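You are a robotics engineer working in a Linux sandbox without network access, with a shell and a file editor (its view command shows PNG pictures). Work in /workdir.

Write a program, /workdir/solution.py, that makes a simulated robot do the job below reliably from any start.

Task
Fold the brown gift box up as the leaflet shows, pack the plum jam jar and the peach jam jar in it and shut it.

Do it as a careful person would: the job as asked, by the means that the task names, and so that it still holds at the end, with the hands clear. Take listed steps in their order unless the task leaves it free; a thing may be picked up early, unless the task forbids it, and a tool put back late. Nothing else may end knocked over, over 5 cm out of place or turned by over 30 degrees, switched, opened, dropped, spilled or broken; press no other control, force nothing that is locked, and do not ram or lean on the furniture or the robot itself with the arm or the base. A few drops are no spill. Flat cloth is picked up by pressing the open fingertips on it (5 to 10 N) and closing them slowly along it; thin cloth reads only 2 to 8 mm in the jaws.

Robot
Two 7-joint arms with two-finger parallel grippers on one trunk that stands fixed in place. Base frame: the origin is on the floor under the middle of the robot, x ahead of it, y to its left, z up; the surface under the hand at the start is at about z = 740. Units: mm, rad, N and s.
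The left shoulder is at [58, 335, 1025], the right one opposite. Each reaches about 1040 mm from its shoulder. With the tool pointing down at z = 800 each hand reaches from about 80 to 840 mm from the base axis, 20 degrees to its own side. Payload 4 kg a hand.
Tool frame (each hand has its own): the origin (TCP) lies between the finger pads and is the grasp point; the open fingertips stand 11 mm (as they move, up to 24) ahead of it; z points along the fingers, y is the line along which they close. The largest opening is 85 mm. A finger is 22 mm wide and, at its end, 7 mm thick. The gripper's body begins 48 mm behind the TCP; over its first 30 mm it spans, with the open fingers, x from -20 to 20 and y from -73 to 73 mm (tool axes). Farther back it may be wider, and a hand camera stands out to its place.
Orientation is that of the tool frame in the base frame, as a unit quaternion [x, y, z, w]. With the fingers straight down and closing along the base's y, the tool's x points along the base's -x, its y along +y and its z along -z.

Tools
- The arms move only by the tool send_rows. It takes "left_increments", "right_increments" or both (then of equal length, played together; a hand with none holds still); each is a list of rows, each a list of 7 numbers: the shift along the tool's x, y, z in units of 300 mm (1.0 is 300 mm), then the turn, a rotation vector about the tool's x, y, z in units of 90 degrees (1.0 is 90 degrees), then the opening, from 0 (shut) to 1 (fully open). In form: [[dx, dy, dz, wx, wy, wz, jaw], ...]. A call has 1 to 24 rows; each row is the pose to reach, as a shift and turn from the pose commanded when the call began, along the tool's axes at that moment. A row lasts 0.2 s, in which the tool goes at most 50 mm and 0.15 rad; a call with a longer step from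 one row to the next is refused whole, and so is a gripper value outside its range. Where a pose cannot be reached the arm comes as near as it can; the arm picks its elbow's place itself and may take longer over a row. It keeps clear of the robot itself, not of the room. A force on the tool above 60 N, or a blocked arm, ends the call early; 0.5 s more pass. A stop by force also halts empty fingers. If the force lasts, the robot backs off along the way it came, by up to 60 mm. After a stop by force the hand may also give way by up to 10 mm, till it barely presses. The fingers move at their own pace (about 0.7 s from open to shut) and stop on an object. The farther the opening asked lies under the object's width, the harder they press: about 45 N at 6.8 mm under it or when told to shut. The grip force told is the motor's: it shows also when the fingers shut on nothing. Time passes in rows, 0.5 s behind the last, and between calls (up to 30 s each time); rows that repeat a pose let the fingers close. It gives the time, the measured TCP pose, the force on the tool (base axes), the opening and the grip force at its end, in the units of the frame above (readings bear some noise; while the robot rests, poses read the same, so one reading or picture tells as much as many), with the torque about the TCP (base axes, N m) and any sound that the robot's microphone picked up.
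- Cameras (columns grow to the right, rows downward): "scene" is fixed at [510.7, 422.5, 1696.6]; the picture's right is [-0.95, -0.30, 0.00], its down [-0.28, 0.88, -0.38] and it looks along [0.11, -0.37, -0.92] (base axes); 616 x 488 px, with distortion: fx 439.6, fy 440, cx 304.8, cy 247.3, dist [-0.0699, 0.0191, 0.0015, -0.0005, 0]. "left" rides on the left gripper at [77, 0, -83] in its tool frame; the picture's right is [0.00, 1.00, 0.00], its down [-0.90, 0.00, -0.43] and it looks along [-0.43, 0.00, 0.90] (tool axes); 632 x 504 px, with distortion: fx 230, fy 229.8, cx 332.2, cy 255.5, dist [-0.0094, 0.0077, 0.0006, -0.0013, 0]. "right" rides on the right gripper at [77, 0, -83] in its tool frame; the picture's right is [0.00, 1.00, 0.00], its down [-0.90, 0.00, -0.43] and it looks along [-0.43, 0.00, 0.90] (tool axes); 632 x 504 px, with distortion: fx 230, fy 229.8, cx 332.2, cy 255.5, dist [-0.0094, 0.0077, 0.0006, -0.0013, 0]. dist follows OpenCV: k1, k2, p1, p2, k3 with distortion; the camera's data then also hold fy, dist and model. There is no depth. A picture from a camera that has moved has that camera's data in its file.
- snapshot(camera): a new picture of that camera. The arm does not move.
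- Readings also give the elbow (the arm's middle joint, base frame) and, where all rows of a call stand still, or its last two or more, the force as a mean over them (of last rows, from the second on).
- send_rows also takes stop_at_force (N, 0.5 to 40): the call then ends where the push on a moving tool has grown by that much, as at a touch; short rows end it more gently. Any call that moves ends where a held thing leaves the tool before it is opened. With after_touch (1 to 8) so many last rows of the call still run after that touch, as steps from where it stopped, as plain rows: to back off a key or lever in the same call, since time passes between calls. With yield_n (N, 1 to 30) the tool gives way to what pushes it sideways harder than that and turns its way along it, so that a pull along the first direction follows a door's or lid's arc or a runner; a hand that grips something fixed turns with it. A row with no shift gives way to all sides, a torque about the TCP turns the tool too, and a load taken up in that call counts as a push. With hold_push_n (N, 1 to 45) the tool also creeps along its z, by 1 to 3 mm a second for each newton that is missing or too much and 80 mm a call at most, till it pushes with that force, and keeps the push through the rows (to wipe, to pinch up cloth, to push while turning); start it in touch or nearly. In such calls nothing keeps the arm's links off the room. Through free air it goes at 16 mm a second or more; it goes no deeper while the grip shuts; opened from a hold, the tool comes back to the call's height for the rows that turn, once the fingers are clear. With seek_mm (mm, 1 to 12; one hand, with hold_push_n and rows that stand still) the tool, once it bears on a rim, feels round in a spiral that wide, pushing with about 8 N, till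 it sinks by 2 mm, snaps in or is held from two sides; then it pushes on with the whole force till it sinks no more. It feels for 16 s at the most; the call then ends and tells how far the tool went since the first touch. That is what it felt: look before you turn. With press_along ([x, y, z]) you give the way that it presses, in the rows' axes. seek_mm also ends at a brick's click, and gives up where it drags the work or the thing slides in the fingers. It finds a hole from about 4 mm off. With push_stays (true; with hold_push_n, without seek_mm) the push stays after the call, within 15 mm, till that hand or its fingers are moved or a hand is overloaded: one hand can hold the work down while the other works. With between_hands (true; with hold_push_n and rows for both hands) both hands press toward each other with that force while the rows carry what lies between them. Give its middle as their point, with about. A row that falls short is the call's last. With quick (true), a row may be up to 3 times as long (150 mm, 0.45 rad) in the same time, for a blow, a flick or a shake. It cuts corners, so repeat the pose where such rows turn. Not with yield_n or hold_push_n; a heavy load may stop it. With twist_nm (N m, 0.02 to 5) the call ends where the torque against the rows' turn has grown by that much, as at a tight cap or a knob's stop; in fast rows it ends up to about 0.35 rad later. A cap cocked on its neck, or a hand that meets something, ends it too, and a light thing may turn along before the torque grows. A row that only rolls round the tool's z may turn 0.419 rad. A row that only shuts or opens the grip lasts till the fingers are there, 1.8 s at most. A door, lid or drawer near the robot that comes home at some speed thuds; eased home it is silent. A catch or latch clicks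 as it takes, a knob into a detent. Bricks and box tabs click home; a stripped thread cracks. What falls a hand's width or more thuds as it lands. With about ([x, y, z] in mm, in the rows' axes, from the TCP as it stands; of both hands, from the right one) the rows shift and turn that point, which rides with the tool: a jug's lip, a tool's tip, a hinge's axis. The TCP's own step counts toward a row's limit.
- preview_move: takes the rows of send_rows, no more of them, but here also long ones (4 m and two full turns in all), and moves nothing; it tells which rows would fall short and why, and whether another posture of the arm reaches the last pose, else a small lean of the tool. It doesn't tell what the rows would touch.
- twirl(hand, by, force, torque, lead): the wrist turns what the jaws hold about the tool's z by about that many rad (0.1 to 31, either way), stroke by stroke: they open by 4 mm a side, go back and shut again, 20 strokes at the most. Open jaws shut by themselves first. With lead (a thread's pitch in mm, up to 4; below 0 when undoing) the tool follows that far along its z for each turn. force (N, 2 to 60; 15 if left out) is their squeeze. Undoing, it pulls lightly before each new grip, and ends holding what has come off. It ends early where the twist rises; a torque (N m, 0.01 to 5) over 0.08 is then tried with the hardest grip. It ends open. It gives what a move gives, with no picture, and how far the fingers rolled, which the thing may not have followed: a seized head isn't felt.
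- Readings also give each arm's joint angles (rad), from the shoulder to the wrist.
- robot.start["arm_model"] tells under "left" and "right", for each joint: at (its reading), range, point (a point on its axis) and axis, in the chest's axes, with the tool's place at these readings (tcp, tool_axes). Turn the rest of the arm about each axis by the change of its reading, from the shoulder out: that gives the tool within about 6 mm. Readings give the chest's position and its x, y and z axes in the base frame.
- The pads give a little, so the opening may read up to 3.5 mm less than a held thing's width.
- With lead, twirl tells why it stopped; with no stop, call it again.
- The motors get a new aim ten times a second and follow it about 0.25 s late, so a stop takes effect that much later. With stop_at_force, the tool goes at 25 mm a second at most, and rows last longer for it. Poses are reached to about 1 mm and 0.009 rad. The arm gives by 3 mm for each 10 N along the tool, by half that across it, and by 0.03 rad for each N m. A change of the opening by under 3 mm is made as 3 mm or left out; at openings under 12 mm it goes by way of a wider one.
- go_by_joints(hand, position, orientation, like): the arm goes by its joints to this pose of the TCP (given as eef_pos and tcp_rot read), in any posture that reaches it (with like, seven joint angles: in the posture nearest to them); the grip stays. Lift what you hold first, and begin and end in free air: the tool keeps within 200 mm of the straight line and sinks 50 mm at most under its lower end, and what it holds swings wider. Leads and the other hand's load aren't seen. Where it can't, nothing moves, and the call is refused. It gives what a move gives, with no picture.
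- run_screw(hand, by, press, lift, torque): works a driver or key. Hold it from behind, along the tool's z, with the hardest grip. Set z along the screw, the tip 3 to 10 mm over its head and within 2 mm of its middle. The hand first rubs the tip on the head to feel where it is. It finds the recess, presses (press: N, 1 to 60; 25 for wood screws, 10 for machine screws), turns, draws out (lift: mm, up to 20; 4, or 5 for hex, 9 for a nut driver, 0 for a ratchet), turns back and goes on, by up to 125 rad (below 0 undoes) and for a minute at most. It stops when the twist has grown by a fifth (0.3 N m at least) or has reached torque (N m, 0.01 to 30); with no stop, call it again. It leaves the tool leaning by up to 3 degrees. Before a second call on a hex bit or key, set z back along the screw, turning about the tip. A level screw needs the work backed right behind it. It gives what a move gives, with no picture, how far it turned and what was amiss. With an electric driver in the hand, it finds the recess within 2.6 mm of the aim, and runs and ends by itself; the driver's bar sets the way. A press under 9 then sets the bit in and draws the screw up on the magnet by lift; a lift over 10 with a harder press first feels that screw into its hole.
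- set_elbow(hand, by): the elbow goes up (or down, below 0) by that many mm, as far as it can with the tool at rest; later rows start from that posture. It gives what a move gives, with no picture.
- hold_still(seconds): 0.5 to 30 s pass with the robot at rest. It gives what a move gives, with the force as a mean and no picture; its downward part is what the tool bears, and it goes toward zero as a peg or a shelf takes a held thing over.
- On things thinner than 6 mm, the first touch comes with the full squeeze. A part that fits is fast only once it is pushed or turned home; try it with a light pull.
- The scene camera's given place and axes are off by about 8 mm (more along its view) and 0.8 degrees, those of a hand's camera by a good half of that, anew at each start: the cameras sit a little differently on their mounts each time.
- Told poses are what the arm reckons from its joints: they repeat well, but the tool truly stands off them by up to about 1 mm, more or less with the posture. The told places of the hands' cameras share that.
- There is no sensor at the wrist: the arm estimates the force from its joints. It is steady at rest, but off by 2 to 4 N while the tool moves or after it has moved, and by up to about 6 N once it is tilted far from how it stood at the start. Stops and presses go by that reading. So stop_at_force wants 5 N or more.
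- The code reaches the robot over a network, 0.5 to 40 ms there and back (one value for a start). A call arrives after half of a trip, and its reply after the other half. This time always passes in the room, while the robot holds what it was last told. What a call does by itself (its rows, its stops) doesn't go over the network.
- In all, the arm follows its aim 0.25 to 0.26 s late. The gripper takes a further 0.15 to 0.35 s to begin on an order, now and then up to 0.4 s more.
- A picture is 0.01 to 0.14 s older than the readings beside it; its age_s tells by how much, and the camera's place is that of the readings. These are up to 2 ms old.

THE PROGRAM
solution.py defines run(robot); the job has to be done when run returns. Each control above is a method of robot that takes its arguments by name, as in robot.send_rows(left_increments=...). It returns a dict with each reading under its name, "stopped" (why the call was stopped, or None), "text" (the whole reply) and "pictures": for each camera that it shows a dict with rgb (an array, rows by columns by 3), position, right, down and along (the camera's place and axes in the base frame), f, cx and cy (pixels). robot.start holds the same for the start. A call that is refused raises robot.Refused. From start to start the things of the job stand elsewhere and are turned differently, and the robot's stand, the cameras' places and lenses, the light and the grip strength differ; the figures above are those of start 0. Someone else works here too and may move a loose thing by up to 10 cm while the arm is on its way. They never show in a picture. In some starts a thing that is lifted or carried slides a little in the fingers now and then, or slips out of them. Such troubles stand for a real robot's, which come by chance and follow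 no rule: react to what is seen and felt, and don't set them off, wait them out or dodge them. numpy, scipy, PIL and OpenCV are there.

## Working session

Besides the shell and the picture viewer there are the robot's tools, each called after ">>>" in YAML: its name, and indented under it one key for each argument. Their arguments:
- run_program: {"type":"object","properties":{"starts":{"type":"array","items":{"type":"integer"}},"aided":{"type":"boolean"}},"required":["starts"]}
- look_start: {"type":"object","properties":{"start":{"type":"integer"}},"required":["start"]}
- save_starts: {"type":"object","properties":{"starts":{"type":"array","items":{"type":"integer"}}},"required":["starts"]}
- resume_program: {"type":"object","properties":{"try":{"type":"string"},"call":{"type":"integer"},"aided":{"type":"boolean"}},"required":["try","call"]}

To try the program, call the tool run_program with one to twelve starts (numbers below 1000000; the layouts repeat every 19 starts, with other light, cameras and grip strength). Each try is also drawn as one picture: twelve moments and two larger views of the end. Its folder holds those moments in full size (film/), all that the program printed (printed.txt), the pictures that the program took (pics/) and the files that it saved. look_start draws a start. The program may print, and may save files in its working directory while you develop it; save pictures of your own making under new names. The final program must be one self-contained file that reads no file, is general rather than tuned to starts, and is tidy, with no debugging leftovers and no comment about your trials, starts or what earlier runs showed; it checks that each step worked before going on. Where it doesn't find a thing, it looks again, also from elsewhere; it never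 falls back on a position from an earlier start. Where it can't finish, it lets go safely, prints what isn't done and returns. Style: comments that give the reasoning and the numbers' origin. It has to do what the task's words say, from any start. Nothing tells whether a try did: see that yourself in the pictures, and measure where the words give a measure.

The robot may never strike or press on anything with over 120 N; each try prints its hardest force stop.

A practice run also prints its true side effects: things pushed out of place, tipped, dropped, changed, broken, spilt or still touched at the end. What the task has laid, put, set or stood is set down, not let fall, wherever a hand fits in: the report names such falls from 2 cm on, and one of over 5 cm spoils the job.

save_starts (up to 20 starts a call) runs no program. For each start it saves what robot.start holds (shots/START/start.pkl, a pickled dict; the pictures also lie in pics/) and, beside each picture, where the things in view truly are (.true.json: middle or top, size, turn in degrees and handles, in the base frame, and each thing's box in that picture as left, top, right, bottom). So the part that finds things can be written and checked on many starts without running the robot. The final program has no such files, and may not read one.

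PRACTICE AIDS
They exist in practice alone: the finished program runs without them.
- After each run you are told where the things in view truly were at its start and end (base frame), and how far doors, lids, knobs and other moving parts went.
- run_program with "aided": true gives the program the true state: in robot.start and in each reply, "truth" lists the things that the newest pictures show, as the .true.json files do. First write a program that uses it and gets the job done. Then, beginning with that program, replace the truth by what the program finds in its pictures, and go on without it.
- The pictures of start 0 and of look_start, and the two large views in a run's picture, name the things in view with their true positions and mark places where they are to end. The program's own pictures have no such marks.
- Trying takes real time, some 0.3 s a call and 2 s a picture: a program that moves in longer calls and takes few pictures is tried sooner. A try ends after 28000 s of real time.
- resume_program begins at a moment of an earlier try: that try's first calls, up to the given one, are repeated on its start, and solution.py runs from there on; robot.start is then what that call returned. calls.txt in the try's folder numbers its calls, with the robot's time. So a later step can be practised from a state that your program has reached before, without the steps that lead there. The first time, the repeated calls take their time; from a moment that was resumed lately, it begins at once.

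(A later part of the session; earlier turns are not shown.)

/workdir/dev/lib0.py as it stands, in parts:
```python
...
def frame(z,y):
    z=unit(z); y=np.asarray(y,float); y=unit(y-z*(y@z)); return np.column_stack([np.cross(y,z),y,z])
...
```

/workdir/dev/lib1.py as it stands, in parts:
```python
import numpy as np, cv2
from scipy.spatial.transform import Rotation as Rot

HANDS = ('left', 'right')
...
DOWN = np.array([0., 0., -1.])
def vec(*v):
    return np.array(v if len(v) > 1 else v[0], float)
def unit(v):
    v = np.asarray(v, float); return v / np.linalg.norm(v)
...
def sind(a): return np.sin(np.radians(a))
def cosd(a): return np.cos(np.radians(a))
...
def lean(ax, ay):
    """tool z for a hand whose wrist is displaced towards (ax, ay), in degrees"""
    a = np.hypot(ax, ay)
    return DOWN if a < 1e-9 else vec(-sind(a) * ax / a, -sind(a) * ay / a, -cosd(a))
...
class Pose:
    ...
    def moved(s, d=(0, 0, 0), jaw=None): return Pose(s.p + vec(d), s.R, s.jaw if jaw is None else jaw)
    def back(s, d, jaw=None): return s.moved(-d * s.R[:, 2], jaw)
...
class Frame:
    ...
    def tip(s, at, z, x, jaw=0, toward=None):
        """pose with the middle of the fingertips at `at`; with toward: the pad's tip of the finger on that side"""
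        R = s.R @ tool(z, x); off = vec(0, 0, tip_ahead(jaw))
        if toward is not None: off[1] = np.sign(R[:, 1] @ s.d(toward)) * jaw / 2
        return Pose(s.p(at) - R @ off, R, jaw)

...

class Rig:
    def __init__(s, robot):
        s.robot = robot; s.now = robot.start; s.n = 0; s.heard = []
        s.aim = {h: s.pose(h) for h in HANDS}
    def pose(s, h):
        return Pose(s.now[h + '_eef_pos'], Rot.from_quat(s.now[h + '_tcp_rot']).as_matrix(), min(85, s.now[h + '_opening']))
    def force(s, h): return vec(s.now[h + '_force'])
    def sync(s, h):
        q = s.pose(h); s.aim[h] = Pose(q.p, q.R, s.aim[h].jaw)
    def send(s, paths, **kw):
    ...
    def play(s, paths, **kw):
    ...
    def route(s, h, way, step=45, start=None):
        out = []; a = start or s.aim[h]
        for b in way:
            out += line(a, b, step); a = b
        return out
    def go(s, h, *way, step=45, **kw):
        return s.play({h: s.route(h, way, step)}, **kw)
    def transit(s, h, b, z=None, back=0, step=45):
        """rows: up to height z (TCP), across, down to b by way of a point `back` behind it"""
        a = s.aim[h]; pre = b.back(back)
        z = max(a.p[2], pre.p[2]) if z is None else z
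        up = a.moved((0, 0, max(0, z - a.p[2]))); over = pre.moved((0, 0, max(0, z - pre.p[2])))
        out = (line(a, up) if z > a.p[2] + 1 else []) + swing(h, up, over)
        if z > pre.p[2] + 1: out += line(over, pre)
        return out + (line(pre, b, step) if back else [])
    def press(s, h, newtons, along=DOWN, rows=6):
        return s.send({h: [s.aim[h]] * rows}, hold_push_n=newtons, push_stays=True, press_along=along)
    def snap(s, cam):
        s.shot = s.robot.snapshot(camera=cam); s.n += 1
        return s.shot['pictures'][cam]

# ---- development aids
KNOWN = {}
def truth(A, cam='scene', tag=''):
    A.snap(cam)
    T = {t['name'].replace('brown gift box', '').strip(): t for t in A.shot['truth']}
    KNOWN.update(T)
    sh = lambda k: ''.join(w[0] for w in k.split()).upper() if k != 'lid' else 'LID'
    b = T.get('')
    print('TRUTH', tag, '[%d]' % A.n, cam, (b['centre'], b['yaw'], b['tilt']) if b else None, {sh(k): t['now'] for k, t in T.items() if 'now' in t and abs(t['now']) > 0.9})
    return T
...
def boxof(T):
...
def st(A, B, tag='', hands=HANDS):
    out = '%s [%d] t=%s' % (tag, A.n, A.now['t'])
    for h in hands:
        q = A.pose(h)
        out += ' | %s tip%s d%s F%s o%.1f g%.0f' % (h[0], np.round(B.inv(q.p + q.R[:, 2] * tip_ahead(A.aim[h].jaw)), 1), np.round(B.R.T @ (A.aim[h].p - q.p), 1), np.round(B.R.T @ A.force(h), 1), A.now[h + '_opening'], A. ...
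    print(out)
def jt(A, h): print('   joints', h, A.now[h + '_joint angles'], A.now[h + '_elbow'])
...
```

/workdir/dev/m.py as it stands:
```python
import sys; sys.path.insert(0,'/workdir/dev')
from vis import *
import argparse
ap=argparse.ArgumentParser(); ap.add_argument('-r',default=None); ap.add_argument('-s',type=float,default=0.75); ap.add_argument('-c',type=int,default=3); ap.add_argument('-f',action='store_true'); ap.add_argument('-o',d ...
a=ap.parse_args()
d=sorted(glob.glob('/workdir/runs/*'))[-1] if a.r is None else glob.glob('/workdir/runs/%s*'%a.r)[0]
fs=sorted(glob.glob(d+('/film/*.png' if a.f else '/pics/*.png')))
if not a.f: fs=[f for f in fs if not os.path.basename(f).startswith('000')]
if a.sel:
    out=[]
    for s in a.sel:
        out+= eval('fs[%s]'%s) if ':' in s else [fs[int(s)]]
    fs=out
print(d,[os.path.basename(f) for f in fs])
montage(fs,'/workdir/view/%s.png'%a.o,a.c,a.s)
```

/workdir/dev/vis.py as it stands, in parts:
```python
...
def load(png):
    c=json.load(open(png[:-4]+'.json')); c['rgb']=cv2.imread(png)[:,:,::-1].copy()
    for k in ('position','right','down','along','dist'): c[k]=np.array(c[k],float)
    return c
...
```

>>> resume_program:
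  try: "015_start3"
  call: 19
  aided: true

```text
start 3: the program crashed; ended at 38 s after 13 calls; force stops 0; side effects: none; picture: runs/016_start3/film.png
truly, at the start (base frame, mm): brown gift box middle [572.0, 196.0, 741.0], turned -90.0 degrees; plum jam jar middle [549.0, -171.0, 763.0], turned -87.0 degrees; brown gift box inside top [576.0, 196.0, 743.0], turned -90.0 degrees; peach jam jar middle [636.0, -196.0, 763.0], turned -86.0 degrees; brown gift box left front ear middle [488.0, 310.0, 741.0], turned to -0.0 degrees (shut 90.0, open 0.0); brown gift box front wall middle [487.0, 197.0, 741.0], turned to 0.0 degrees (shut 90.0, open 0.0); brown gift box left outer wall middle [573.0, 321.0, 741.0], turned to -0.0 degrees (shut 90.0, open 0.0); brown gift box left wall top middle [573.0, 356.0, 741.0], turned to 0.0 degrees (shut 90.0, open 0.0); brown gift box left inner wall middle [573.0, 390.0, 741.0], turned to 0.0 degrees (shut 90.0, open 0.0); brown gift box right inner wall middle [571.0, 2.0, 741.0], turned to 0.0 degrees (shut 90.0, open 0.0); brown gift box right front ear middle [487.0, 83.0, 741.0], turned to -0.0 degrees (shut 90.0, open 0.0); brown gift box left back ear middle [657.0, 310.0, 741.0], turned to 0.0 degrees (shut 90.0, open 0.0); brown gift box back wall middle [658.0, 196.0, 741.0], turned to -0.0 degrees (shut 90.0, open 0.0); brown gift box right wall top middle [571.0, 36.0, 741.0], turned to 0.0 degrees (shut 90.0, open 0.0); brown gift box right outer wall middle [571.0, 71.0, 741.0], turned to -0.0 degrees (shut 90.0, open 0.0); brown gift box right back ear middle [656.0, 82.0, 741.0], turned to 0.0 degrees (shut 90.0, open 0.0)
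truly, at the end (base frame, mm): brown gift box middle [502.0, 222.0, 742.0], turned -89.0 degrees; plum jam jar middle [549.0, -171.0, 763.0], turned -87.0 degrees; brown gift box inside top [506.0, 222.0, 743.0], turned -89.0 degrees; peach jam jar middle [636.0, -196.0, 763.0], turned -86.0 degrees; brown gift box left back ear middle [583.0, 337.0, 745.0], turned to 0.0 degrees (shut 90.0, open 0.0); brown gift box left lid wing middle [667.0, 331.0, 764.0], turned to 1.1 degrees (shut 90.0, open 0.0); brown gift box right wall top middle [506.0, 62.0, 742.0], turned to 0.6 degrees (shut 90.0, open 0.0); brown gift box right inner wall middle [507.0, 28.0, 742.0], turned to 0.0 degrees (shut 90.0, open 0.0); brown gift box left wall top middle [498.0, 381.0, 742.0], turned to 0.5 degrees (shut 90.0, open 0.0); brown gift box right outer wall middle [506.0, 97.0, 742.0], turned to 0.0 degrees (shut 90.0, open 0.0); brown gift box left outer wall middle [499.0, 347.0, 742.0], turned to -0.0 degrees (shut 90.0, open 0.0); brown gift box left inner wall middle [497.0, 416.0, 742.0], turned to 0.0 degrees (shut 90.0, open 0.0); brown gift box right front ear middle [421.0, 106.0, 742.0], turned to 0.0 degrees (shut 90.0, open 0.0); brown gift box right back ear middle [589.0, 110.0, 745.0], turned to 0.0 degrees (shut 90.0, open 0.0); brown gift box back wall middle [588.0, 224.0, 745.0], turned to 6.0 degrees (shut 90.0, open 0.0); brown gift box lid middle [669.0, 226.0, 763.0], turned to 10.9 degrees (shut 90.0, open 0.0)
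truly, parts that move: brown gift box left front ear turns from 90 (shut) to 0 (open) degrees: -0 at the start, -0 to -0 on the way, 0 at the end; brown gift box front wall turns from 90 (shut) to 0 (open) degrees: 0 at the start, 0 to 0 on the way, 0 at the end; brown gift box left outer wall turns from 90 (shut) to 0 (open) degrees: -0 at the start, -0 to -0 on the way, -0 at the end; brown gift box left wall top turns from 90 (shut) to 0 (open) degrees: 0 at the start, 0 to 0.5 on the way, 0.5 at the end; brown gift box left inner wall turns from 90 (shut) to 0 (open) degrees: 0 at the start, 0 to 0 on the way, 0 at the end; brown gift box right inner wall turns from 90 (shut) to 0 (open) degrees: 0 at the start, 0 to 0 on the way, 0 at the end; brown gift box right front ear turns from 90 (shut) to 0 (open) degrees: -0 at the start, -0 to -0 on the way, 0 at the end; brown gift box left back ear turns from 90 (shut) to 0 (open) degrees: 0 at the start, 0 to 0 on the way, 0 at the end
arc 50 [20] t=23.9 | l tip[-98.2 135.4 117.7] d[ 1.8 -2.5 -3.5] F[-2.8  2.6  3.8] o30.4 g2 | r tip[10.  -0.2  4.4] d[0. 0. 0.] F[ 7.8 -4.5 24.8] o0.0 g18
arc 75 [21] t=26.2 | l tip[-99.5  76.5 138.3] d[ 1.6 -1.5 -0.6] F[ 1.1 -1.5  2.4] o30.0 g0 | r tip[10.  -0.2  4.4] d[0. 0. 0.] F[ 7.2 -4.1 24. ] o0.0 g17
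arc 99 [22] t=27.8 | l tip[-100.    18.9  143. ] d[ 2.1 -1.9 -2.4] F[-1.5  0.9  3.1] o30.0 g0 | r tip[ 9.9 -0.1  4.4] d[ 0.1 -0.1  0. ] F[ 7.3 -4.2 24.2] o0.0 g17
TRUTH  [23] scene ([507.0, 227.0, 741.0], -89.0, 0) {'BW': 5.9, 'LID': 10.8}
off [25] t=29.7 | l tip[-99.5 126.6 165.8] d[ 1.6 -1.  -0. ] F[ 0.5 -0.5  2.6] o30.0 g0 | r tip[ 9.9 -0.1  4.4] d[ 0.1 -0.1  0. ] F[ 7.4 -4.3 24.3] o0.0 g17
TRUTH  [27] scene ([502.0, 222.0, 742.0], -89.0, 0) {'LLW': 1.1, 'LID': 10.9, 'BW': 6.0}
  NOTE[29] left hand out of reach, approached as far as the arm can: row 4 (row 4: joint 6 at its end (1 is at the shoulder); short by 6.0 mm and 0.105 rad)
fork [29] t=35.3 | l tip[-200.4   88.8  198.7] d[0. 0. 0.] F[-0.3 -0.1  1.5] o20.1 g0
   joints left [-0.211, 1.044, 0.358, 0.559, -0.469, 2.044, -1.141] [416.0, 411.9, 1233.8]
  NOTE[31] left hand out of reach, approached as far as the arm can: row 11 (row 11: joint 6 at its end (1 is at the shoulder); short by 3.0 mm and 0.035 rad)
pinch [31] t=38.3 | l tip[-136.2   87.7   81.5] d[0. 0. 0.] F[-1.1  1.8  2.1] o0.0 g27
Traceback (most recent call last):
  File "solution.py", line 209, in run
    bend(A,B,1,T['back wall']['now'],116)
    ~~~~^^^^^^^^^^^^^^^^^^^^^^^^^^^^^^^^^
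  File "solution.py", line 187, in bend
    A.play({h:arc(th0,th1)}); st(A,B,'bent',[h]); jt(A,h); print(A.now[h+'_ft_torque']); truth(A,'scene')
    ~~~~~~^^^^^^^^^^^^^^^^^^
  File "solution.py", line 103, in play
    ok = s.send({h: p[i:i + 24] for h, p in paths.items()}, **kw)
  File "solution.py", line 90, in send
    s.now = s.robot.send_rows(**rows, **kw); s.n += 1
            ~~~~~~~~~~~~~~~~~^^^^^^^^^^^^^^
Refused: row 1 steps farther than a row can; nothing moved
```

```bash
cd /workdir && cat > dev/s1.py <<'EOF'
def ear_pose(B,sx,hinge,U,jaw,beta=45,X=103,u=26):
    O=vec(sx,0,0)
    q=B.tip(vec(hinge)+X*O+u*vec(U),-(cosd(beta)*O+sind(beta)*U),-sind(beta)*O+cosd(beta)*U,max(jaw,3)); q.jaw=jaw
    return q
def wall_u(sy,th): return vec(0,sy*cosd(th),sind(th))
def steps(a,b,d): return np.linspace(a,b,int(abs(b-a)/d)+2)[1:]
def hold(A,h,N):
    z=A.aim[h].R[:,2]; d=unit(DOWN-z[2]*z)
    A.press(h,N*-d[2],d)
EOF
cat > dev/e7.py <<'EOF'
def run(robot):
    A=Rig(robot); A.n=6; A.aim['left'].jaw=0; A.aim['right'].jaw=0
    B=Frame(505.1,225,-88.8)
    H=B.tip((-10,10,6),lean(-18,5),(-1,0,0))
    j=30; X=35
    def W(Y,z): return B.tip((X,Y,z),lean(12,-6),(1,0,0),j,toward=(0,-1,0))
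    A.play({'left':A.transit('left',H,back=40,step=20),'right':A.transit('right',W(-123,3.2),back=40,step=20)}); st(A,B,'ready'); jt(A,'left'); jt(A,'right')
    hold(A,'left',35); st(A,B,'hold')
    A.snap('right')
    z0=2.8
    for d in (-2,1,4,7):
        A.go('right',W(-115.5+d,z0)); st(A,B,'poke %d'%d,['right'])
    r=61.5-7
    for a in ((5,10),(15,20,25),(32,40,48,55)):
        A.go('right',*[W(-54-r*cosd(t),z0+r*sind(t)) for t in a]); st(A,B,'arc %d'%a[-1])
    truth(A,'right')
    for Y in (-70,-50):
        A.go('right',W(Y,z0+r*sind(55)),step=5); st(A,B,'in %d'%Y); truth(A,'right')
    A.go('right',W(-95,48),W(-100,90),step=15)
    A.go('left',A.aim['left'].back(30)); A.go('right',A.aim['right'].moved((0,-150,50)))
    T=truth(A,'left'); B=boxof(T); th=T['front wall']['now']
    hg=(0,-54,1.5); lo=(0,-54,0.5)
    A.play({'left':A.transit('left',ear_pose(B,-1,hg,wall_u(-1,th),20),back=60,step=20,z=880)}); st(A,B,'fork'); jt(A,'left')
    A.snap('left')
    q=ear_pose(B,-1,hg,wall_u(-1,th),0); A.go('left',q,q); st(A,B,'pinch')
    A.play({'left':[ear_pose(B,-1,lo,wall_u(-1,t),0) for t in steps(th,116,7)]}); st(A,B,'bent'); jt(A,'left'); truth(A,'scene')
    A.play({'left':[ear_pose(B,-1,hg,wall_u(-1,t),0) for t in steps(116,55,7)]}); st(A,B,'tilted'); jt(A,'left'); T=truth(A,'scene'); print(T.get('back wall'))
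EOF
cat dev/lib1.py dev/s1.py dev/e7.py > solution.py
```

```text
(no output)
```

>>> resume_program:
  try: "015_start3"
  call: 6
  aided: true

```text
start 3: the program ran to its end; ended at 45 s after 26 calls; force stops 0; side effects: none; picture: runs/017_start3/film.png
truly, at the start (base frame, mm): brown gift box middle [572.0, 196.0, 741.0], turned -90.0 degrees; plum jam jar middle [549.0, -171.0, 763.0], turned -87.0 degrees; brown gift box inside top [576.0, 196.0, 743.0], turned -90.0 degrees; peach jam jar middle [636.0, -196.0, 763.0], turned -86.0 degrees; brown gift box left front ear middle [488.0, 310.0, 741.0], turned to -0.0 degrees (shut 90.0, open 0.0); brown gift box front wall middle [487.0, 197.0, 741.0], turned to 0.0 degrees (shut 90.0, open 0.0); brown gift box left outer wall middle [573.0, 321.0, 741.0], turned to -0.0 degrees (shut 90.0, open 0.0); brown gift box left wall top middle [573.0, 356.0, 741.0], turned to 0.0 degrees (shut 90.0, open 0.0); brown gift box left inner wall middle [573.0, 390.0, 741.0], turned to 0.0 degrees (shut 90.0, open 0.0); brown gift box right inner wall middle [571.0, 2.0, 741.0], turned to 0.0 degrees (shut 90.0, open 0.0); brown gift box right front ear middle [487.0, 83.0, 741.0], turned to -0.0 degrees (shut 90.0, open 0.0); brown gift box left back ear middle [657.0, 310.0, 741.0], turned to 0.0 degrees (shut 90.0, open 0.0); brown gift box back wall middle [658.0, 196.0, 741.0], turned to -0.0 degrees (shut 90.0, open 0.0); brown gift box right wall top middle [571.0, 36.0, 741.0], turned to 0.0 degrees (shut 90.0, open 0.0); brown gift box right outer wall middle [571.0, 71.0, 741.0], turned to -0.0 degrees (shut 90.0, open 0.0); brown gift box right back ear middle [656.0, 82.0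, 741.0], turned to 0.0 degrees (shut 90.0, open 0.0)
truly, at the end (base frame, mm): brown gift box middle [510.0, 223.0, 742.0], turned -88.0 degrees; plum jam jar middle [549.0, -171.0, 763.0], turned -87.0 degrees; brown gift box inside top [514.0, 223.0, 743.0], turned -88.0 degrees; peach jam jar middle [636.0, -196.0, 763.0], turned -86.0 degrees; brown gift box left front ear middle [421.0, 333.0, 742.0], turned to 0.0 degrees (shut 90.0, open 0.0); brown gift box left outer wall middle [505.0, 348.0, 742.0], turned to 0.1 degrees (shut 90.0, open 0.0); brown gift box left wall top middle [504.0, 383.0, 742.0], turned to 0.5 degrees (shut 90.0, open 0.0); brown gift box left inner wall middle [502.0, 417.0, 742.0], turned to 0.0 degrees (shut 90.0, open 0.0); brown gift box front wall middle [425.0, 219.0, 742.0], turned to 0.0 degrees (shut 90.0, open 0.0); brown gift box left back ear middle [590.0, 340.0, 742.0], turned to 0.0 degrees (shut 90.0, open 0.0); brown gift box right front ear middle [431.0, 106.0, 742.0], turned to 0.0 degrees (shut 90.0, open 0.0); brown gift box right inner wall middle [518.0, 29.0, 742.0], turned to -0.0 degrees (shut 90.0, open 0.0); brown gift box right wall top middle [517.0, 63.0, 742.0], turned to 0.6 degrees (shut 90.0, open 0.0); brown gift box right outer wall middle [516.0, 98.0, 742.0], turned to 0.0 degrees (shut 90.0, open 0.0); brown gift box back wall middle [596.0, 227.0, 742.0], turned to -0.0 degrees (shut 90.0, open 0.0); brown gift box left lid wing middle [675.0, 335.0, 742.0], turned to 0.3 degrees (shut 90.0, open 0.0)
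truly, parts that move: brown gift box left front ear turns from 90 (shut) to 0 (open) degrees: -0 at the start, -0 to -0 on the way, 0 at the end; brown gift box front wall turns from 90 (shut) to 0 (open) degrees: 0 at the start, 0 to 1.3 on the way, 0 at the end; brown gift box left outer wall turns from 90 (shut) to 0 (open) degrees: -0 at the start, -0 to 0.1 on the way, 0.1 at the end; brown gift box left wall top turns from 90 (shut) to 0 (open) degrees: 0 at the start, 0 to 0.5 on the way, 0.5 at the end; brown gift box left inner wall turns from 90 (shut) to 0 (open) degrees: 0 at the start, 0 to 0 on the way, 0 at the end; brown gift box right inner wall turns from 90 (shut) to 0 (open) degrees: 0 at the start, 0 to 0 on the way, -0 at the end; brown gift box right front ear turns from 90 (shut) to 0 (open) degrees: -0 at the start, -0 to -0 on the way, 0 at the end; brown gift box left back ear turns from 90 (shut) to 0 (open) degrees: 0 at the start, 0 to 0 on the way, 0 at the end
   5.4] d[-0.4 -2.3  0.2] F[-4.8 -5.1 32.7] o0.0 g23 | r tip[ 35.7 -88.2  27.4] d[-0.6 -0.2 -0. ] F[-0.1  1.   0.2] o30.0 g0
arc 55 [16] t=21.9 | l tip[-10.1  12.    5.4] d[-0.4 -2.3  0.2] F[-4.8 -5.3 32.8] o0.0 g23 | r tip[ 36.2 -69.7  49.4] d[-1.1 -0.6 -0.4] F[-0.  -0.3 -0.5] o30.0 g0
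TRUTH  [17] right ([508.0, 225.0, 741.0], -88.0, 0) {'FW': 1.3}
in -70 [18] t=23.3 | l tip[-10.1  12.    5.4] d[-0.4 -2.3  0.2] F[-4.7 -5.2 32.6] o0.0 g23 | r tip[ 35.5 -54.9  49.2] d[-0.4 -0.2 -0.2] F[ 0.4 -0.2 -0.8] o30.0 g0
TRUTH  [19] right ([509.0, 225.0, 741.0], -88.0, 0) {'FW': 1.3}
in -50 [20] t=24.7 | l tip[-10.1  12.    5.4] d[-0.4 -2.3  0.2] F[-4.8 -5.1 32.6] o0.0 g23 | r tip[ 35.4 -35.1  48.8] d[-0.3  0.   0.2] F[ 0.2 -0.4  0. ] o30.0 g0
TRUTH  [21] right ([509.0, 225.0, 741.0], -88.0, 0) {'FW': 1.3}
TRUTH  [25] left ([508.0, 225.0, 741.0], -88.0, 0) {'FW': 1.3}
  NOTE[26] the left upper arm leant on something, up to 18 N
  NOTE[26] stops so far: 1
  NOTE[26] stopped in row 24 (left hand): the arm was blocked; the commanded pose is now the measured one
fork [26] t=37.4 | l tip[-143.7 -110.1  118.2] d[0. 0. 0.] F[-0.   2.3  3.7] o20.1 g0 | r tip[183.2 -92.8 141.8] d[0. 0. 0.] F[-1.2 -0.1  0.4] o30.0 g0
   joints left [-2.147, 2.004, -1.244, 2.262, 0.679, 0.592, 2.985] [-158.0, 646.9, 854.1]
  NOTE[28] left hand out of reach, approached as far as the arm can: row 3 (row 3: joint 2, 7 at its end (1 is at the shoulder); short by 40.0 mm and 0.017 rad)
  NOTE[28] stops so far: 1
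pinch [28] t=38.6 | l tip[-115.4  -88.8   38.2] d[0. 0. 0.] F[-1.4  2.5  4.5] o0.0 g27 | r tip[183.3 -92.8 141.8] d[-0.1  0.   0. ] F[-1.5  0.4  0.3] o30.0 g0
  NOTE[29] stops so far: 1
bent [29] t=42.5 | l tip[-103.2  -43.1   24. ] d[ 0.1  0.5 -0.1] F[-0.5  0.3  2. ] o0.0 g26 | r tip[183.2 -92.8 141.9] d[ 0.   0.  -0.1] F[ 0.8 -0.7  1.1] o30.0 g0
   joints left [-0.86, 1.251, -0.813, 1.438, 0.106, 1.251, 1.546] [313.9, 636.9, 1161.0]
TRUTH  [30] scene ([510.0, 223.0, 742.0], -88.0, 0) {}
  NOTE[31] stops so far: 1
tilted [31] t=44.9 | l tip[-102.7  -69.1   22.8] d[-0.4  0.  -0. ] F[-1.6  0.8  3.6] o0.0 g27 | r tip[183.2 -92.8 141.8] d[0. 0. 0.] F[0.2 0.1 1.1] o30.0 g0
   joints left [-1.466, 1.36, -1.023, 2.224, 0.496, 0.234, 2.175] [94.9, 739.0, 1119.0]
TRUTH  [32] scene ([510.0, 223.0, 742.0], -88.0, 0) {}
{'name': 'brown gift box back wall', 'centre': [596.0, 227.0, 742.0], 'moves': 'turns', 'axis': [0.04, -1.0, 0.0], 'pivot': [564.0, 225.0, 742.0], 'now': -0.0, 'shut_open': [90.0, 0.0]}
```

```bash
cd /workdir && head -14 runs/017_start3/printed.txt | cut -c1-220; python3 dev/m.py -s 1 -c 2 0 1; ls runs/017_start3/film
```

```text
ready [7] t=13.6 | l tip[-10.2   9.5   6.2] d[ 0.2  0.5 -0.1] F[-0.9  0.   5.9] o0.0 g26 | r tip[  35.5 -107.4    4.5] d[-0.4 -0.7  0.3] F[1.7 0.4 0. ] o30.0 g0
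   joints left [0.325, 0.853, 0.552, 1.747, -0.902, 0.988, -0.862] [364.0, 233.9, 1298.9]
   joints right [1.4, 0.997, 0.784, 1.515, -1.016, 0.813, -1.778] [127.9, 19.2, 1249.1]
hold [8] t=15.3 | l tip[-10.6   9.5   5.6] d[0. 0. 0.] F[-4.5 -7.4 33.6] o0.0 g22 | r tip[  35.7 -108.4    5.1] d[-0.6  0.3 -0.3] F[ 1.7  0.4 -0.1] o30.0 g0
poke -2 [10] t=16.1 | r tip[  36.1 -103.2    4.1] d[-1.   0.7  0.3] F[-0.2 -0.3  0.7] o30.0 g0
poke 1 [11] t=17.0 | r tip[  35.8 -100.4    4.4] d[-0.8  0.8 -0. ] F[ 0.5 -1.   0.1] o30.0 g1
poke 4 [12] t=17.7 | r tip[ 35.6 -99.1   4.3] d[-0.5  2.3  0.1] F[ 1.  -2.6  1.3] o30.8 g2
poke 7 [13] t=18.5 | r tip[ 35.8 -97.1   4.5] d[-0.7  3.3 -0.1] F[ 1.4 -4.9  0.1] o30.8 g3
arc 10 [14] t=19.4 | l tip[-10.1  12.    5.4] d[-0.4 -2.3  0.2] F[-4.8 -5.2 32.6] o0.0 g23 | r tip[ 35.6 -92.5  13.9] d[-0.5 -0.2 -0.1] F[ 0.5  0.8 -0.5] o30.0 g0
arc 25 [15] t=20.6 | l tip[-10.1  12.    5.4] d[-0.4 -2.3  0.2] F[-4.8 -5.1 32.7] o0.0 g23 | r tip[ 35.7 -88.2  27.4] d[-0.6 -0.2 -0. ] F[-0.1  1.   0.2] o30.0 g0
arc 55 [16] t=21.9 | l tip[-10.1  12.    5.4] d[-0.4 -2.3  0.2] F[-4.8 -5.3 32.8] o0.0 g23 | r tip[ 36.2 -69.7  49.4] d[-1.1 -0.6 -0.4] F[-0.  -0.3 -0.5] o30.0 g0
TRUTH  [17] right ([508.0, 225.0, 741.0], -88.0, 0) {'FW': 1.3}
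in -70 [18] t=23.3 | l tip[-10.1  12.    5.4] d[-0.4 -2.3  0.2] F[-4.7 -5.2 32.6] o0.0 g23 | r tip[ 35.5 -54.9  49.2] d[-0.4 -0.2 -0.2] F[ 0.4 -0.2 -0.8] o30.0 g0
TRUTH  [19] right ([509.0, 225.0, 741.0], -88.0, 0) {'FW': 1.3}
/workdir/runs/017_start3 ['008_left.png', '012_right.png']
00_0s.png
01_6s.png
02_14s.png
03_19s.png
04_25s.png
05_30s.png
06_30s.png
07_37s.png
08_43s.png
09_43s.png
10_45s.png
11_45s.png
```

View /workdir/runs/017_start3/film.png

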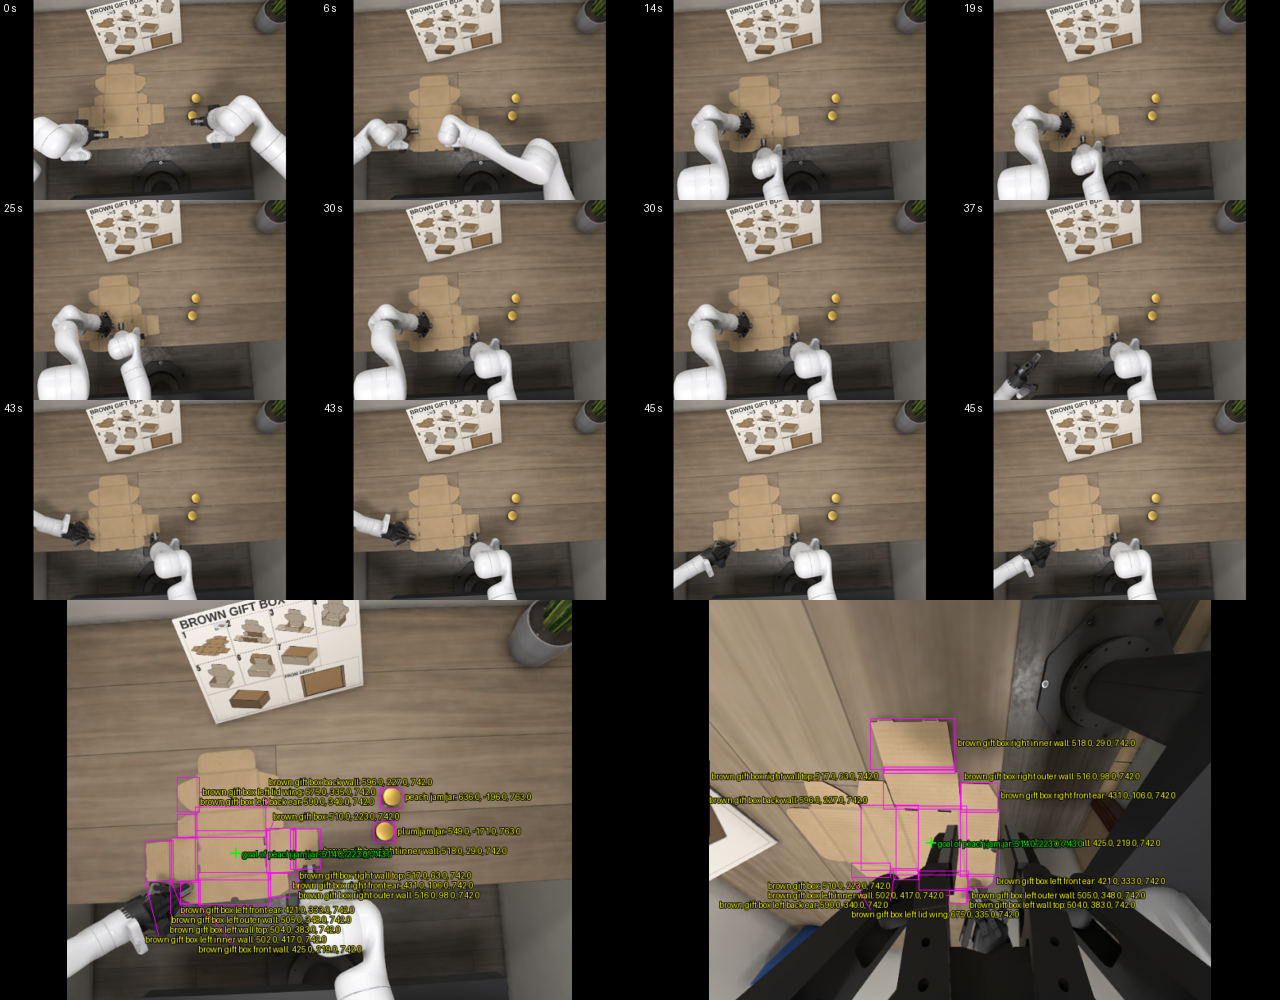

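```bash
cd /workdir && python3 - <<'EOF'
s=open('dev/lib1.py').read()
arm='''
class Arm:
    """Kinematics from robot.start['arm_model'], in the base frame."""
    def __init__(s, start, hand):
        m = start['arm_model'][hand]; C = vec(start['chest axes']).T; c = vec(start['chest position'])
        s.at = vec(m['at']); s.lo, s.hi = vec(m['range']).T; s.side = 1 if hand == 'left' else -1
        s.points = vec(m['point']) @ C.T + c; s.axes = vec(m['axis']) @ C.T
        s.tcp = C @ vec(m['tcp']) + c; s.R = C @ vec(m['tool_axes']).T
    def forward(s, q):
        R = np.eye(3); t = np.zeros(3); P = np.zeros((7, 3)); A = np.zeros((7, 3))
        for i in range(7):
            P[i] = R @ s.points[i] + t; A[i] = R @ s.axes[i]
            T = cv2.Rodrigues(A[i] * (q[i] - s.at[i]))[0]
            R = T @ R; t = T @ (t - P[i]) + P[i]
        p = R @ s.tcp + t
        return p, R @ s.R, np.vstack([np.cross(A, p - P).T, A.T]), P
    def swivel(s, P):
        w = unit(P[5] - P[1]); up = unit(-DOWN - w * w[2]); e = P[3] - P[1]
        return np.arctan2(e @ np.cross(up, w) * s.side, e @ up)
    def solve(s, pose, swivel, q):
        def miss(q):
            p, R, _, P = s.forward(q)
            return np.r_[(p - pose.p) / 300, cv2.Rodrigues(R @ pose.R.T)[0].ravel(), 0.03 * (s.swivel(P) - np.radians(swivel))]
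        r = least_squares(miss, np.clip(q, s.lo + 0.11, s.hi - 0.11), bounds=(s.lo + 0.1, s.hi - 0.1), max_nfev=40)
        return r.x, np.linalg.norm(r.fun[:6]) * 300, r.cost
    def posture(s, pose, swivel=20):
        seeds = [vec(-0.3, 0.7, -0.5, 1.4, 0.3, 1.0, j7) for j7 in (2, 0, -2)]
        return min((s.solve(pose, swivel, q) for q in seeds), key=lambda r: r[2])[:2]
'''
s=s.replace("class Rig:",arm.lstrip('\n')+"\nclass Rig:",1)
s=s.replace("from scipy.spatial","from scipy.optimize import least_squares\nfrom scipy.spatial",1)
s=s.replace("        s.aim = {h: s.pose(h) for h in HANDS}\n","        s.aim = {h: s.pose(h) for h in HANDS}\n        s.arm = {h: Arm(robot.start if 'arm_model' in robot.start else DEVSTART, h) for h in HANDS}\n",1)
s=s.replace("    def snap(s, cam):",'''    def jump(s, h, b, swivel=20):
        like, miss = s.arm[h].posture(b, swivel)
        s.now = s.robot.go_by_joints(hand=h, position=b.p.tolist(), orientation=Rot.from_matrix(b.R).as_quat().tolist(), like=like.tolist()); s.n += 1
        for l in s.now['text'].splitlines():
            if not l.startswith(('t:', 'left_', 'right_', 'chest', 'left joints', 'right joints', 'truth')): print('  NOTE[%d]' % s.n, l[:230])
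        print('   jump', h, 'like', np.round(like, 2), round(miss, 1), 'got', s.now[h + '_joint angles'], 't', s.now['t'], np.round(s.pose(h).p - b.p, 1))
        s.aim[h] = Pose(b.p, b.R, s.aim[h].jaw)
    def snap(s, cam):''',1)
import pickle
st=pickle.load(open('shots/3/start.pkl','rb'))
s=s.replace("KNOWN = {}","DEVSTART = %r\nKNOWN = {}"%{k:st[k] for k in ('arm_model','chest axes','chest position')},1)
open('dev/lib1.py','w').write(s)
EOF
cat > dev/t_ik.py <<'EOF'
exec(open('/workdir/dev/lib1.py').read()); exec(open('/workdir/dev/s1.py').read())
import time
arm={h:Arm(DEVSTART,h) for h in HANDS}
p,R,J,P=arm['left'].forward([-0.143, 1.002, -0.724, 1.529, 0.782, 0.918, 2.306]); print(p,P[3],np.degrees(arm['left'].swivel(P)))
p,R,J,P=arm['right'].forward([1.4, 0.997, 0.784, 1.515, -1.016, 0.813, -1.778]); print(p,P[3],np.degrees(arm['right'].swivel(P)))
for x0,y0 in ((490,230),(410,230),(490,130)):
  B=Frame(x0,y0,-90); print(x0,y0)
  L=[('hold','left',B.tip((-10,10,6),lean(-18,5),(-1,0,0))),('poke','right',B.tip((35,-115,0),lean(5,-6),(1,0,0),30))]
  for th in (55,90,118): L.append(('fe%d'%th,'left',ear_pose(B,-1,(0,-54,1.5),wall_u(-1,th),0)))
  U=wall_u(1,33); L.append(('be-air','right',ear_pose(B,1,vec(0,-54,1.5)+108*U,U,0,beta=35)))
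  for th in (60,118): L.append(('be%d'%th,'right',ear_pose(B,1,(0,54,1.5),wall_u(1,th),0,beta=35)))
  for n,h,q in L:
    t=time.time(); j,m=arm[h].posture(q); P=arm[h].forward(j)[3]
    print('  ',n,h,np.round(j,2),round(m,1),np.round(P[3]),round(np.degrees(arm[h].swivel(P))),round(time.time()-t,2))
EOF
python3 dev/t_ik.py
cat > dev/e8.py <<'EOF'
import pickle
def run(robot):
    A=Rig(robot); A.n=6; A.aim['left'].jaw=0; A.aim['right'].jaw=0
    B=Frame(505.1,225,-88.8); D=[]
    def rec(tag):
        for h in HANDS:
            q=A.pose(h); a=A.aim[h]
            D.append(dict(h=h,tag=tag,q=A.now[h+'_joint angles'],dp=a.p-q.p,dr=Rot.from_matrix(a.R@q.R.T).as_rotvec(),F=A.force(h),T=vec(A.now[h+'_ft_torque']),p=q.p,R=q.R))
    sets=[{'left':B.tip((-60,10,3),lean(-18,5),(-1,0,0)),'right':B.tip((70,0,3),lean(20,-10),(1,0,0))},
          {'left':B.tip((-190,0,3),DOWN,(0,-1,0)),'right':B.tip((190,0,3),DOWN,(0,-1,0))},
          {'left':B.tip((-30,170,3),DOWN,(0,1,0)),'right':B.tip((120,-20,3),lean(30,0),(0,-1,0))}]
    for S in sets:
        for h in HANDS: A.jump(h,S[h].moved((0,0,90)))
        A.play({h:A.route(h,[S[h].moved((0,0,4))]) for h in HANDS}); rec('free'); st(A,B,'free')
        for d in ((0,0,-4),(0,0,-10),(0,0,-15),(4,0,-15),(-4,0,-15),(0,4,-15),(0,-4,-15),(0,0,-6)):
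            A.play({h:[S[h].moved(d)]*2 for h in HANDS}); rec(d); st(A,B,str(d))
        A.play({h:A.route(h,[S[h].moved((0,0,4)),S[h].moved((0,0,90))]) for h in HANDS}); rec('up')
    pickle.dump(D,open('comp.pkl','wb'))
EOF
cat dev/lib1.py dev/s1.py dev/e8.py > solution.py
```

```text
[572.00097542 196.07844498 757.81249982] [ 407.59790583  387.03406348 1254.90828906] 34.78040705326599
[395.41956001 182.51695099 767.04951101] [ 127.5055746    19.43818399 1249.26796303] -35.79633692153617
490 230
   hold left [-0.32  0.84 -0.46  1.77  0.03  0.67 -1.62] 0.0 [ 354.  434. 1307.] 20 0.12
   poke right [ 0.87  0.96 -0.34  1.37  0.47  0.77 -2.95] 0.0 [ 284.  -71. 1269.] 17 0.09
   fe55 left [-1.1   1.01 -0.38  2.23 -1.14  0.64 -2.46] 0.0 [ 215.  648. 1252.] 20 0.07
   fe90 left [-0.84  0.94 -0.42  1.86 -0.44  0.87  2.45] 0.0 [ 280.  586. 1276.] 20 0.1
   fe118 left [-0.65  1.11 -0.37  1.44 -0.25  1.32  1.88] 0.0 [ 356.  563. 1213.] 20 0.09
   be-air right [ 0.17  1.43 -0.32  0.76 -0.87  1.48  1.06] 0.0 [ 471. -264. 1087.] 20 0.09
   be60 right [ 0.15  1.29 -0.34  1.1  -0.86  1.07  1.58] 0.0 [ 460. -275. 1142.] 20 0.09
   be118 right [ 0.19  1.08 -0.37  1.9   0.86 -0.67  0.66] 0.0 [ 425. -265. 1224.] 20 0.1
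410 230
   hold left [-0.38  0.76 -0.5   2.04  0.04  0.49 -1.63] 0.0 [ 324.  443. 1333.] 20 0.08
   poke right [ 0.86  0.95 -0.57  1.51  0.78  0.79  2.95] 0.1 [ 286.  -74. 1271.] 27 0.09
   fe55 left [-1.31  1.02 -0.37  2.38 -1.05  0.57 -2.32] 0.0 [ 147.  678. 1245.] 20 0.07
   fe90 left [-0.99  0.89 -0.43  2.08 -0.42  0.76  2.57] 0.0 [ 235.  605. 1291.] 20 0.09
   fe118 left [-0.76  1.04 -0.39  1.71 -0.22  1.17  1.96] 0.0 [ 316.  584. 1241.] 20 0.09
   be-air right [ 0.15  1.28 -0.34  1.2  -0.93  1.28  1.28] 0.0 [ 458. -276. 1149.] 20 0.11
   be60 right [ 0.14  1.19 -0.35  1.45 -1.01  0.9   1.8 ] 0.0 [ 446. -280. 1185.] 20 0.12
   be118 right [ 0.27  1.07 -0.36  2.13  0.61 -0.85  0.89] 0.0 [ 415. -236. 1230.] 20 0.1
490 130
   hold left [-0.1   0.85 -0.45  1.74  0.01  0.63 -1.81] 0.0 [ 372.  369. 1304.] 20 0.11
   poke right [ 0.75  0.82 -0.32  1.71  0.52  0.57 -2.95] 0.1 [ 288. -126. 1313.] 14 0.09
   fe55 left [-0.83  1.04 -0.36  2.42  1.35 -0.65  1.2 ] 0.0 [ 298.  601. 1241.] 20 0.12
   fe90 left [-0.65  0.9  -0.43  2.01 -0.67  0.68  2.51] 0.0 [ 318.  535. 1287.] 20 0.11
   fe118 left [-0.5   1.07 -0.38  1.58 -0.38  1.15  1.84] 0.0 [ 381.  511. 1228.] 20 0.08
   be-air right [ 0.01  1.38 -0.33  0.9  -0.79  1.53  1.17] 0.0 [ 473. -333. 1107.] 20 0.1
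   be60 right [-0.03  1.26 -0.34  1.21 -0.78  1.13  1.68] 0.0 [ 459. -346. 1157.] 20 0.1
   be118 right [-0.05  1.07 -0.37  2.01 -2.06  0.71 -2.48] 0.0 [ 427. -354. 1229.] 20 0.11
```

>>> resume_program:
  try: "015_start3"
  call: 6
  aided: true

```text
start 3: the program ran to its end; ended at 104 s after 36 calls; force stops 0; side effects: none; picture: runs/018_start3/film.png
truly, at the start (base frame, mm): brown gift box middle [572.0, 196.0, 741.0], turned -90.0 degrees; plum jam jar middle [549.0, -171.0, 763.0], turned -87.0 degrees; brown gift box inside top [576.0, 196.0, 743.0], turned -90.0 degrees; peach jam jar middle [636.0, -196.0, 763.0], turned -86.0 degrees; brown gift box left front ear middle [488.0, 310.0, 741.0], turned to -0.0 degrees (shut 90.0, open 0.0); brown gift box front wall middle [487.0, 197.0, 741.0], turned to 0.0 degrees (shut 90.0, open 0.0); brown gift box left outer wall middle [573.0, 321.0, 741.0], turned to -0.0 degrees (shut 90.0, open 0.0); brown gift box left wall top middle [573.0, 356.0, 741.0], turned to 0.0 degrees (shut 90.0, open 0.0); brown gift box left inner wall middle [573.0, 390.0, 741.0], turned to 0.0 degrees (shut 90.0, open 0.0); brown gift box right inner wall middle [571.0, 2.0, 741.0], turned to 0.0 degrees (shut 90.0, open 0.0); brown gift box right front ear middle [487.0, 83.0, 741.0], turned to -0.0 degrees (shut 90.0, open 0.0); brown gift box left back ear middle [657.0, 310.0, 741.0], turned to 0.0 degrees (shut 90.0, open 0.0); brown gift box back wall middle [658.0, 196.0, 741.0], turned to -0.0 degrees (shut 90.0, open 0.0); brown gift box right wall top middle [571.0, 36.0, 741.0], turned to 0.0 degrees (shut 90.0, open 0.0); brown gift box right outer wall middle [571.0, 71.0,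 741.0], turned to -0.0 degrees (shut 90.0, open 0.0); brown gift box right back ear middle [656.0, 82.0, 741.0], turned to 0.0 degrees (shut 90.0, open 0.0)
truly, at the end (base frame, mm): brown gift box middle [508.0, 226.0, 742.0], turned -89.0 degrees; plum jam jar middle [549.0, -171.0, 763.0], turned -87.0 degrees; brown gift box inside top [512.0, 226.0, 743.0], turned -89.0 degrees; peach jam jar middle [636.0, -196.0, 763.0], turned -86.0 degrees; brown gift box right outer wall middle [510.0, 101.0, 742.0], turned to -0.0 degrees (shut 90.0, open 0.0); brown gift box right wall top middle [510.0, 66.0, 742.0], turned to 0.2 degrees (shut 90.0, open 0.0); brown gift box lid middle [677.0, 229.0, 741.0], turned to 0.0 degrees (shut 90.0, open 0.0); brown gift box right front ear middle [425.0, 111.0, 742.0], turned to 0.0 degrees (shut 90.0, open 0.0); brown gift box right inner wall middle [511.0, 32.0, 742.0], turned to 0.1 degrees (shut 90.0, open 0.0); brown gift box left lid wing middle [676.0, 334.0, 742.0], turned to 0.0 degrees (shut 90.0, open 0.0); brown gift box back wall middle [593.0, 227.0, 742.0], turned to -0.0 degrees (shut 90.0, open 0.0); brown gift box tuck flap middle [757.0, 230.0, 742.0], turned to 0.0 degrees (shut 90.0, open 0.0); brown gift box right back ear middle [594.0, 114.0, 742.0], turned to 0.0 degrees (shut 90.0, open 0.0); brown gift box left back ear middle [590.0, 341.0, 742.0], turned to 0.0 degrees (shut 90.0, open 0.0); brown gift box right lid wing middle [679.0, 124.0, 742.0], turned to 0.0 degrees (shut 90.0, open 0.0); brown gift box front wall middle [423.0, 225.0, 742.0], turned to 0.0 degrees (shut 90.0, open 0.0)
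truly, parts that move: brown gift box left front ear turns from 90 (shut) to 0 (open) degrees: -0 at the start, -0 to -0 on the way, 0 at the end; brown gift box front wall turns from 90 (shut) to 0 (open) degrees: 0 at the start, 0 to 0 on the way, 0 at the end; brown gift box left outer wall turns from 90 (shut) to 0 (open) degrees: -0 at the start, -0 to -0 on the way, 0 at the end; brown gift box left wall top turns from 90 (shut) to 0 (open) degrees: 0 at the start, -0.2 to 0.5 on the way, -0.2 at the end; brown gift box left inner wall turns from 90 (shut) to 0 (open) degrees: 0 at the start, 0 to 0.2 on the way, 0.2 at the end; brown gift box right inner wall turns from 90 (shut) to 0 (open) degrees: 0 at the start, 0 to 0.3 on the way, 0.1 at the end; brown gift box right front ear turns from 90 (shut) to 0 (open) degrees: -0 at the start, -0 to -0 on the way, 0 at the end; brown gift box left back ear turns from 90 (shut) to 0 (open) degrees: 0 at the start, 0 to 0 on the way, 0 at the end
9    0.9    2.5] d[ -0.4  -4.6 -14.5] F[-0.5 -1.1 29. ] o0.0 g23 | r tip[190.    0.9   1.3] d[ -0.1  -4.7 -13.3] F[ 5.1  1.1 18.6] o0.0 g24
(0, 4, -15) [27] t=78.8 | l tip[-189.9    0.9    2.4] d[ -4.1  -0.7 -14.4] F[ 5.3 -5.9 31.1] o0.0 g23 | r tip[189.9   0.9   1.3] d[ -3.8  -0.8 -13.3] F[11.1 -5.3 20.7] o0.0 g23
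(0, -4, -15) [28] t=79.8 | l tip[-189.8    0.9    2.4] d[  3.5  -0.9 -14.4] F[-5.8 -5.1 31. ] o0.0 g23 | r tip[190.    0.9   1.3] d[  3.8  -0.9 -13.3] F[ 0.9 -2.7 18.5] o0.0 g22
(0, 0, -6) [29] t=80.7 | l tip[-189.9    0.9    2.7] d[-0.2 -0.8 -5.7] F[-0.1 -1.2 12.8] o0.0 g23 | r tip[190.    0.9   1.6] d[ 0.  -0.9 -4.6] F[ 1.7 -1.2  7. ] o0.0 g23
   jump left like [-0.06  0.94 -0.41  1.06  0.35  1.21 -0.34] 0.0 got [-0.065, 0.941, -0.419, 1.056, 0.36, 1.216, -0.344] t 92.0 [-0.3  0.5 -0.3]
   jump right like [ 0.27  0.79 -0.47  1.59 -0.22  0.54  2.77] 0.0 got [0.246, 0.799, -0.513, 1.595, -0.161, 0.534, 2.721] t 94.5 [ 0.1 -0.6 -0.1]
free [33] t=95.6 | l tip[-29.8 170.2   7.3] d[-0.3 -0.2 -0.3] F[-1.5  0.6  2. ] o0.0 g25 | r tip[120.2 -19.9   7. ] d[-0.2 -0.   0. ] F[ 0.4 -0.2  0. ] o0.0 g17
(0, 0, -4) [34] t=96.5 | l tip[-29.8 170.5   2.9] d[-0.3 -0.4 -3.9] F[-1.3 -0.2  7.8] o0.0 g23 | r tip[119.9 -19.9   3.1] d[ 0.  -0.  -4.1] F[ 2.6 -2.2  8. ] o0.0 g18
(0, 0, -10) [35] t=97.5 | l tip[-29.8 170.6   2.7] d[-0.3 -0.5 -9.7] F[-2.2 -5.3 17.7] o0.0 g23 | r tip[119.9 -19.8   2.6] d[ 0.  -0.  -9.6] F[ 4.6 -5.1 15.4] o0.0 g17
(0, 0, -15) [36] t=98.4 | l tip[-29.8 170.6   2.6] d[ -0.3  -0.5 -14.6] F[-2.7 -7.5 23.6] o0.0 g23 | r tip[120.2 -20.2   2.8] d[ -0.3   0.3 -14.7] F[ 6.9 -6.7 22.4] o0.0 g17
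(4, 0, -15) [37] t=99.3 | l tip[-29.8 173.1   2.5] d[ -0.2   0.9 -14.5] F[ -2.6 -10.5  25.4] o0.0 g23 | r tip[118.8 -18.4   2.5] d[  1.1   2.4 -14.4] F[ 6.  -8.3 24.4] o0.0 g17
(-4, 0, -15) [38] t=100.3 | l tip[-29.8 173.1   2.6] d[ -0.3  -6.7 -14.6] F[-1.1  3.5 19.1] o0.0 g24 | r tip[118.8 -18.3   2.6] d[  0.9  -5.4 -14.5] F[ 3.9 -0.2 22.8] o0.0 g17
(0, 4, -15) [39] t=101.2 | l tip[-29.8 173.1   2.6] d[ -4.1  -2.8 -14.6] F[ 2.4 -3.5 20.9] o0.0 g24 | r tip[118.8 -18.4   2.5] d[ -2.8  -1.4 -14.5] F[10.1 -5.  25.4] o0.0 g17
(0, -4, -15) [40] t=102.2 | l tip[-29.8 173.1   2.6] d[  3.6  -2.9 -14.6] F[-4.9 -3.  20.7] o0.0 g23 | r tip[118.8 -18.3   2.7] d[  4.9  -1.5 -14.5] F[-1.1 -2.5 21.4] o0.0 g17
(0, 0, -6) [41] t=103.1 | l tip[-29.8 173.1   2.8] d[-0.2 -2.9 -5.8] F[-0.5  1.4  9.1] o0.0 g23 | r tip[118.8 -18.3   3.2] d[ 1.1 -1.6 -6.2] F[ 1.1  1.2 10.3] o0.0 g17
```

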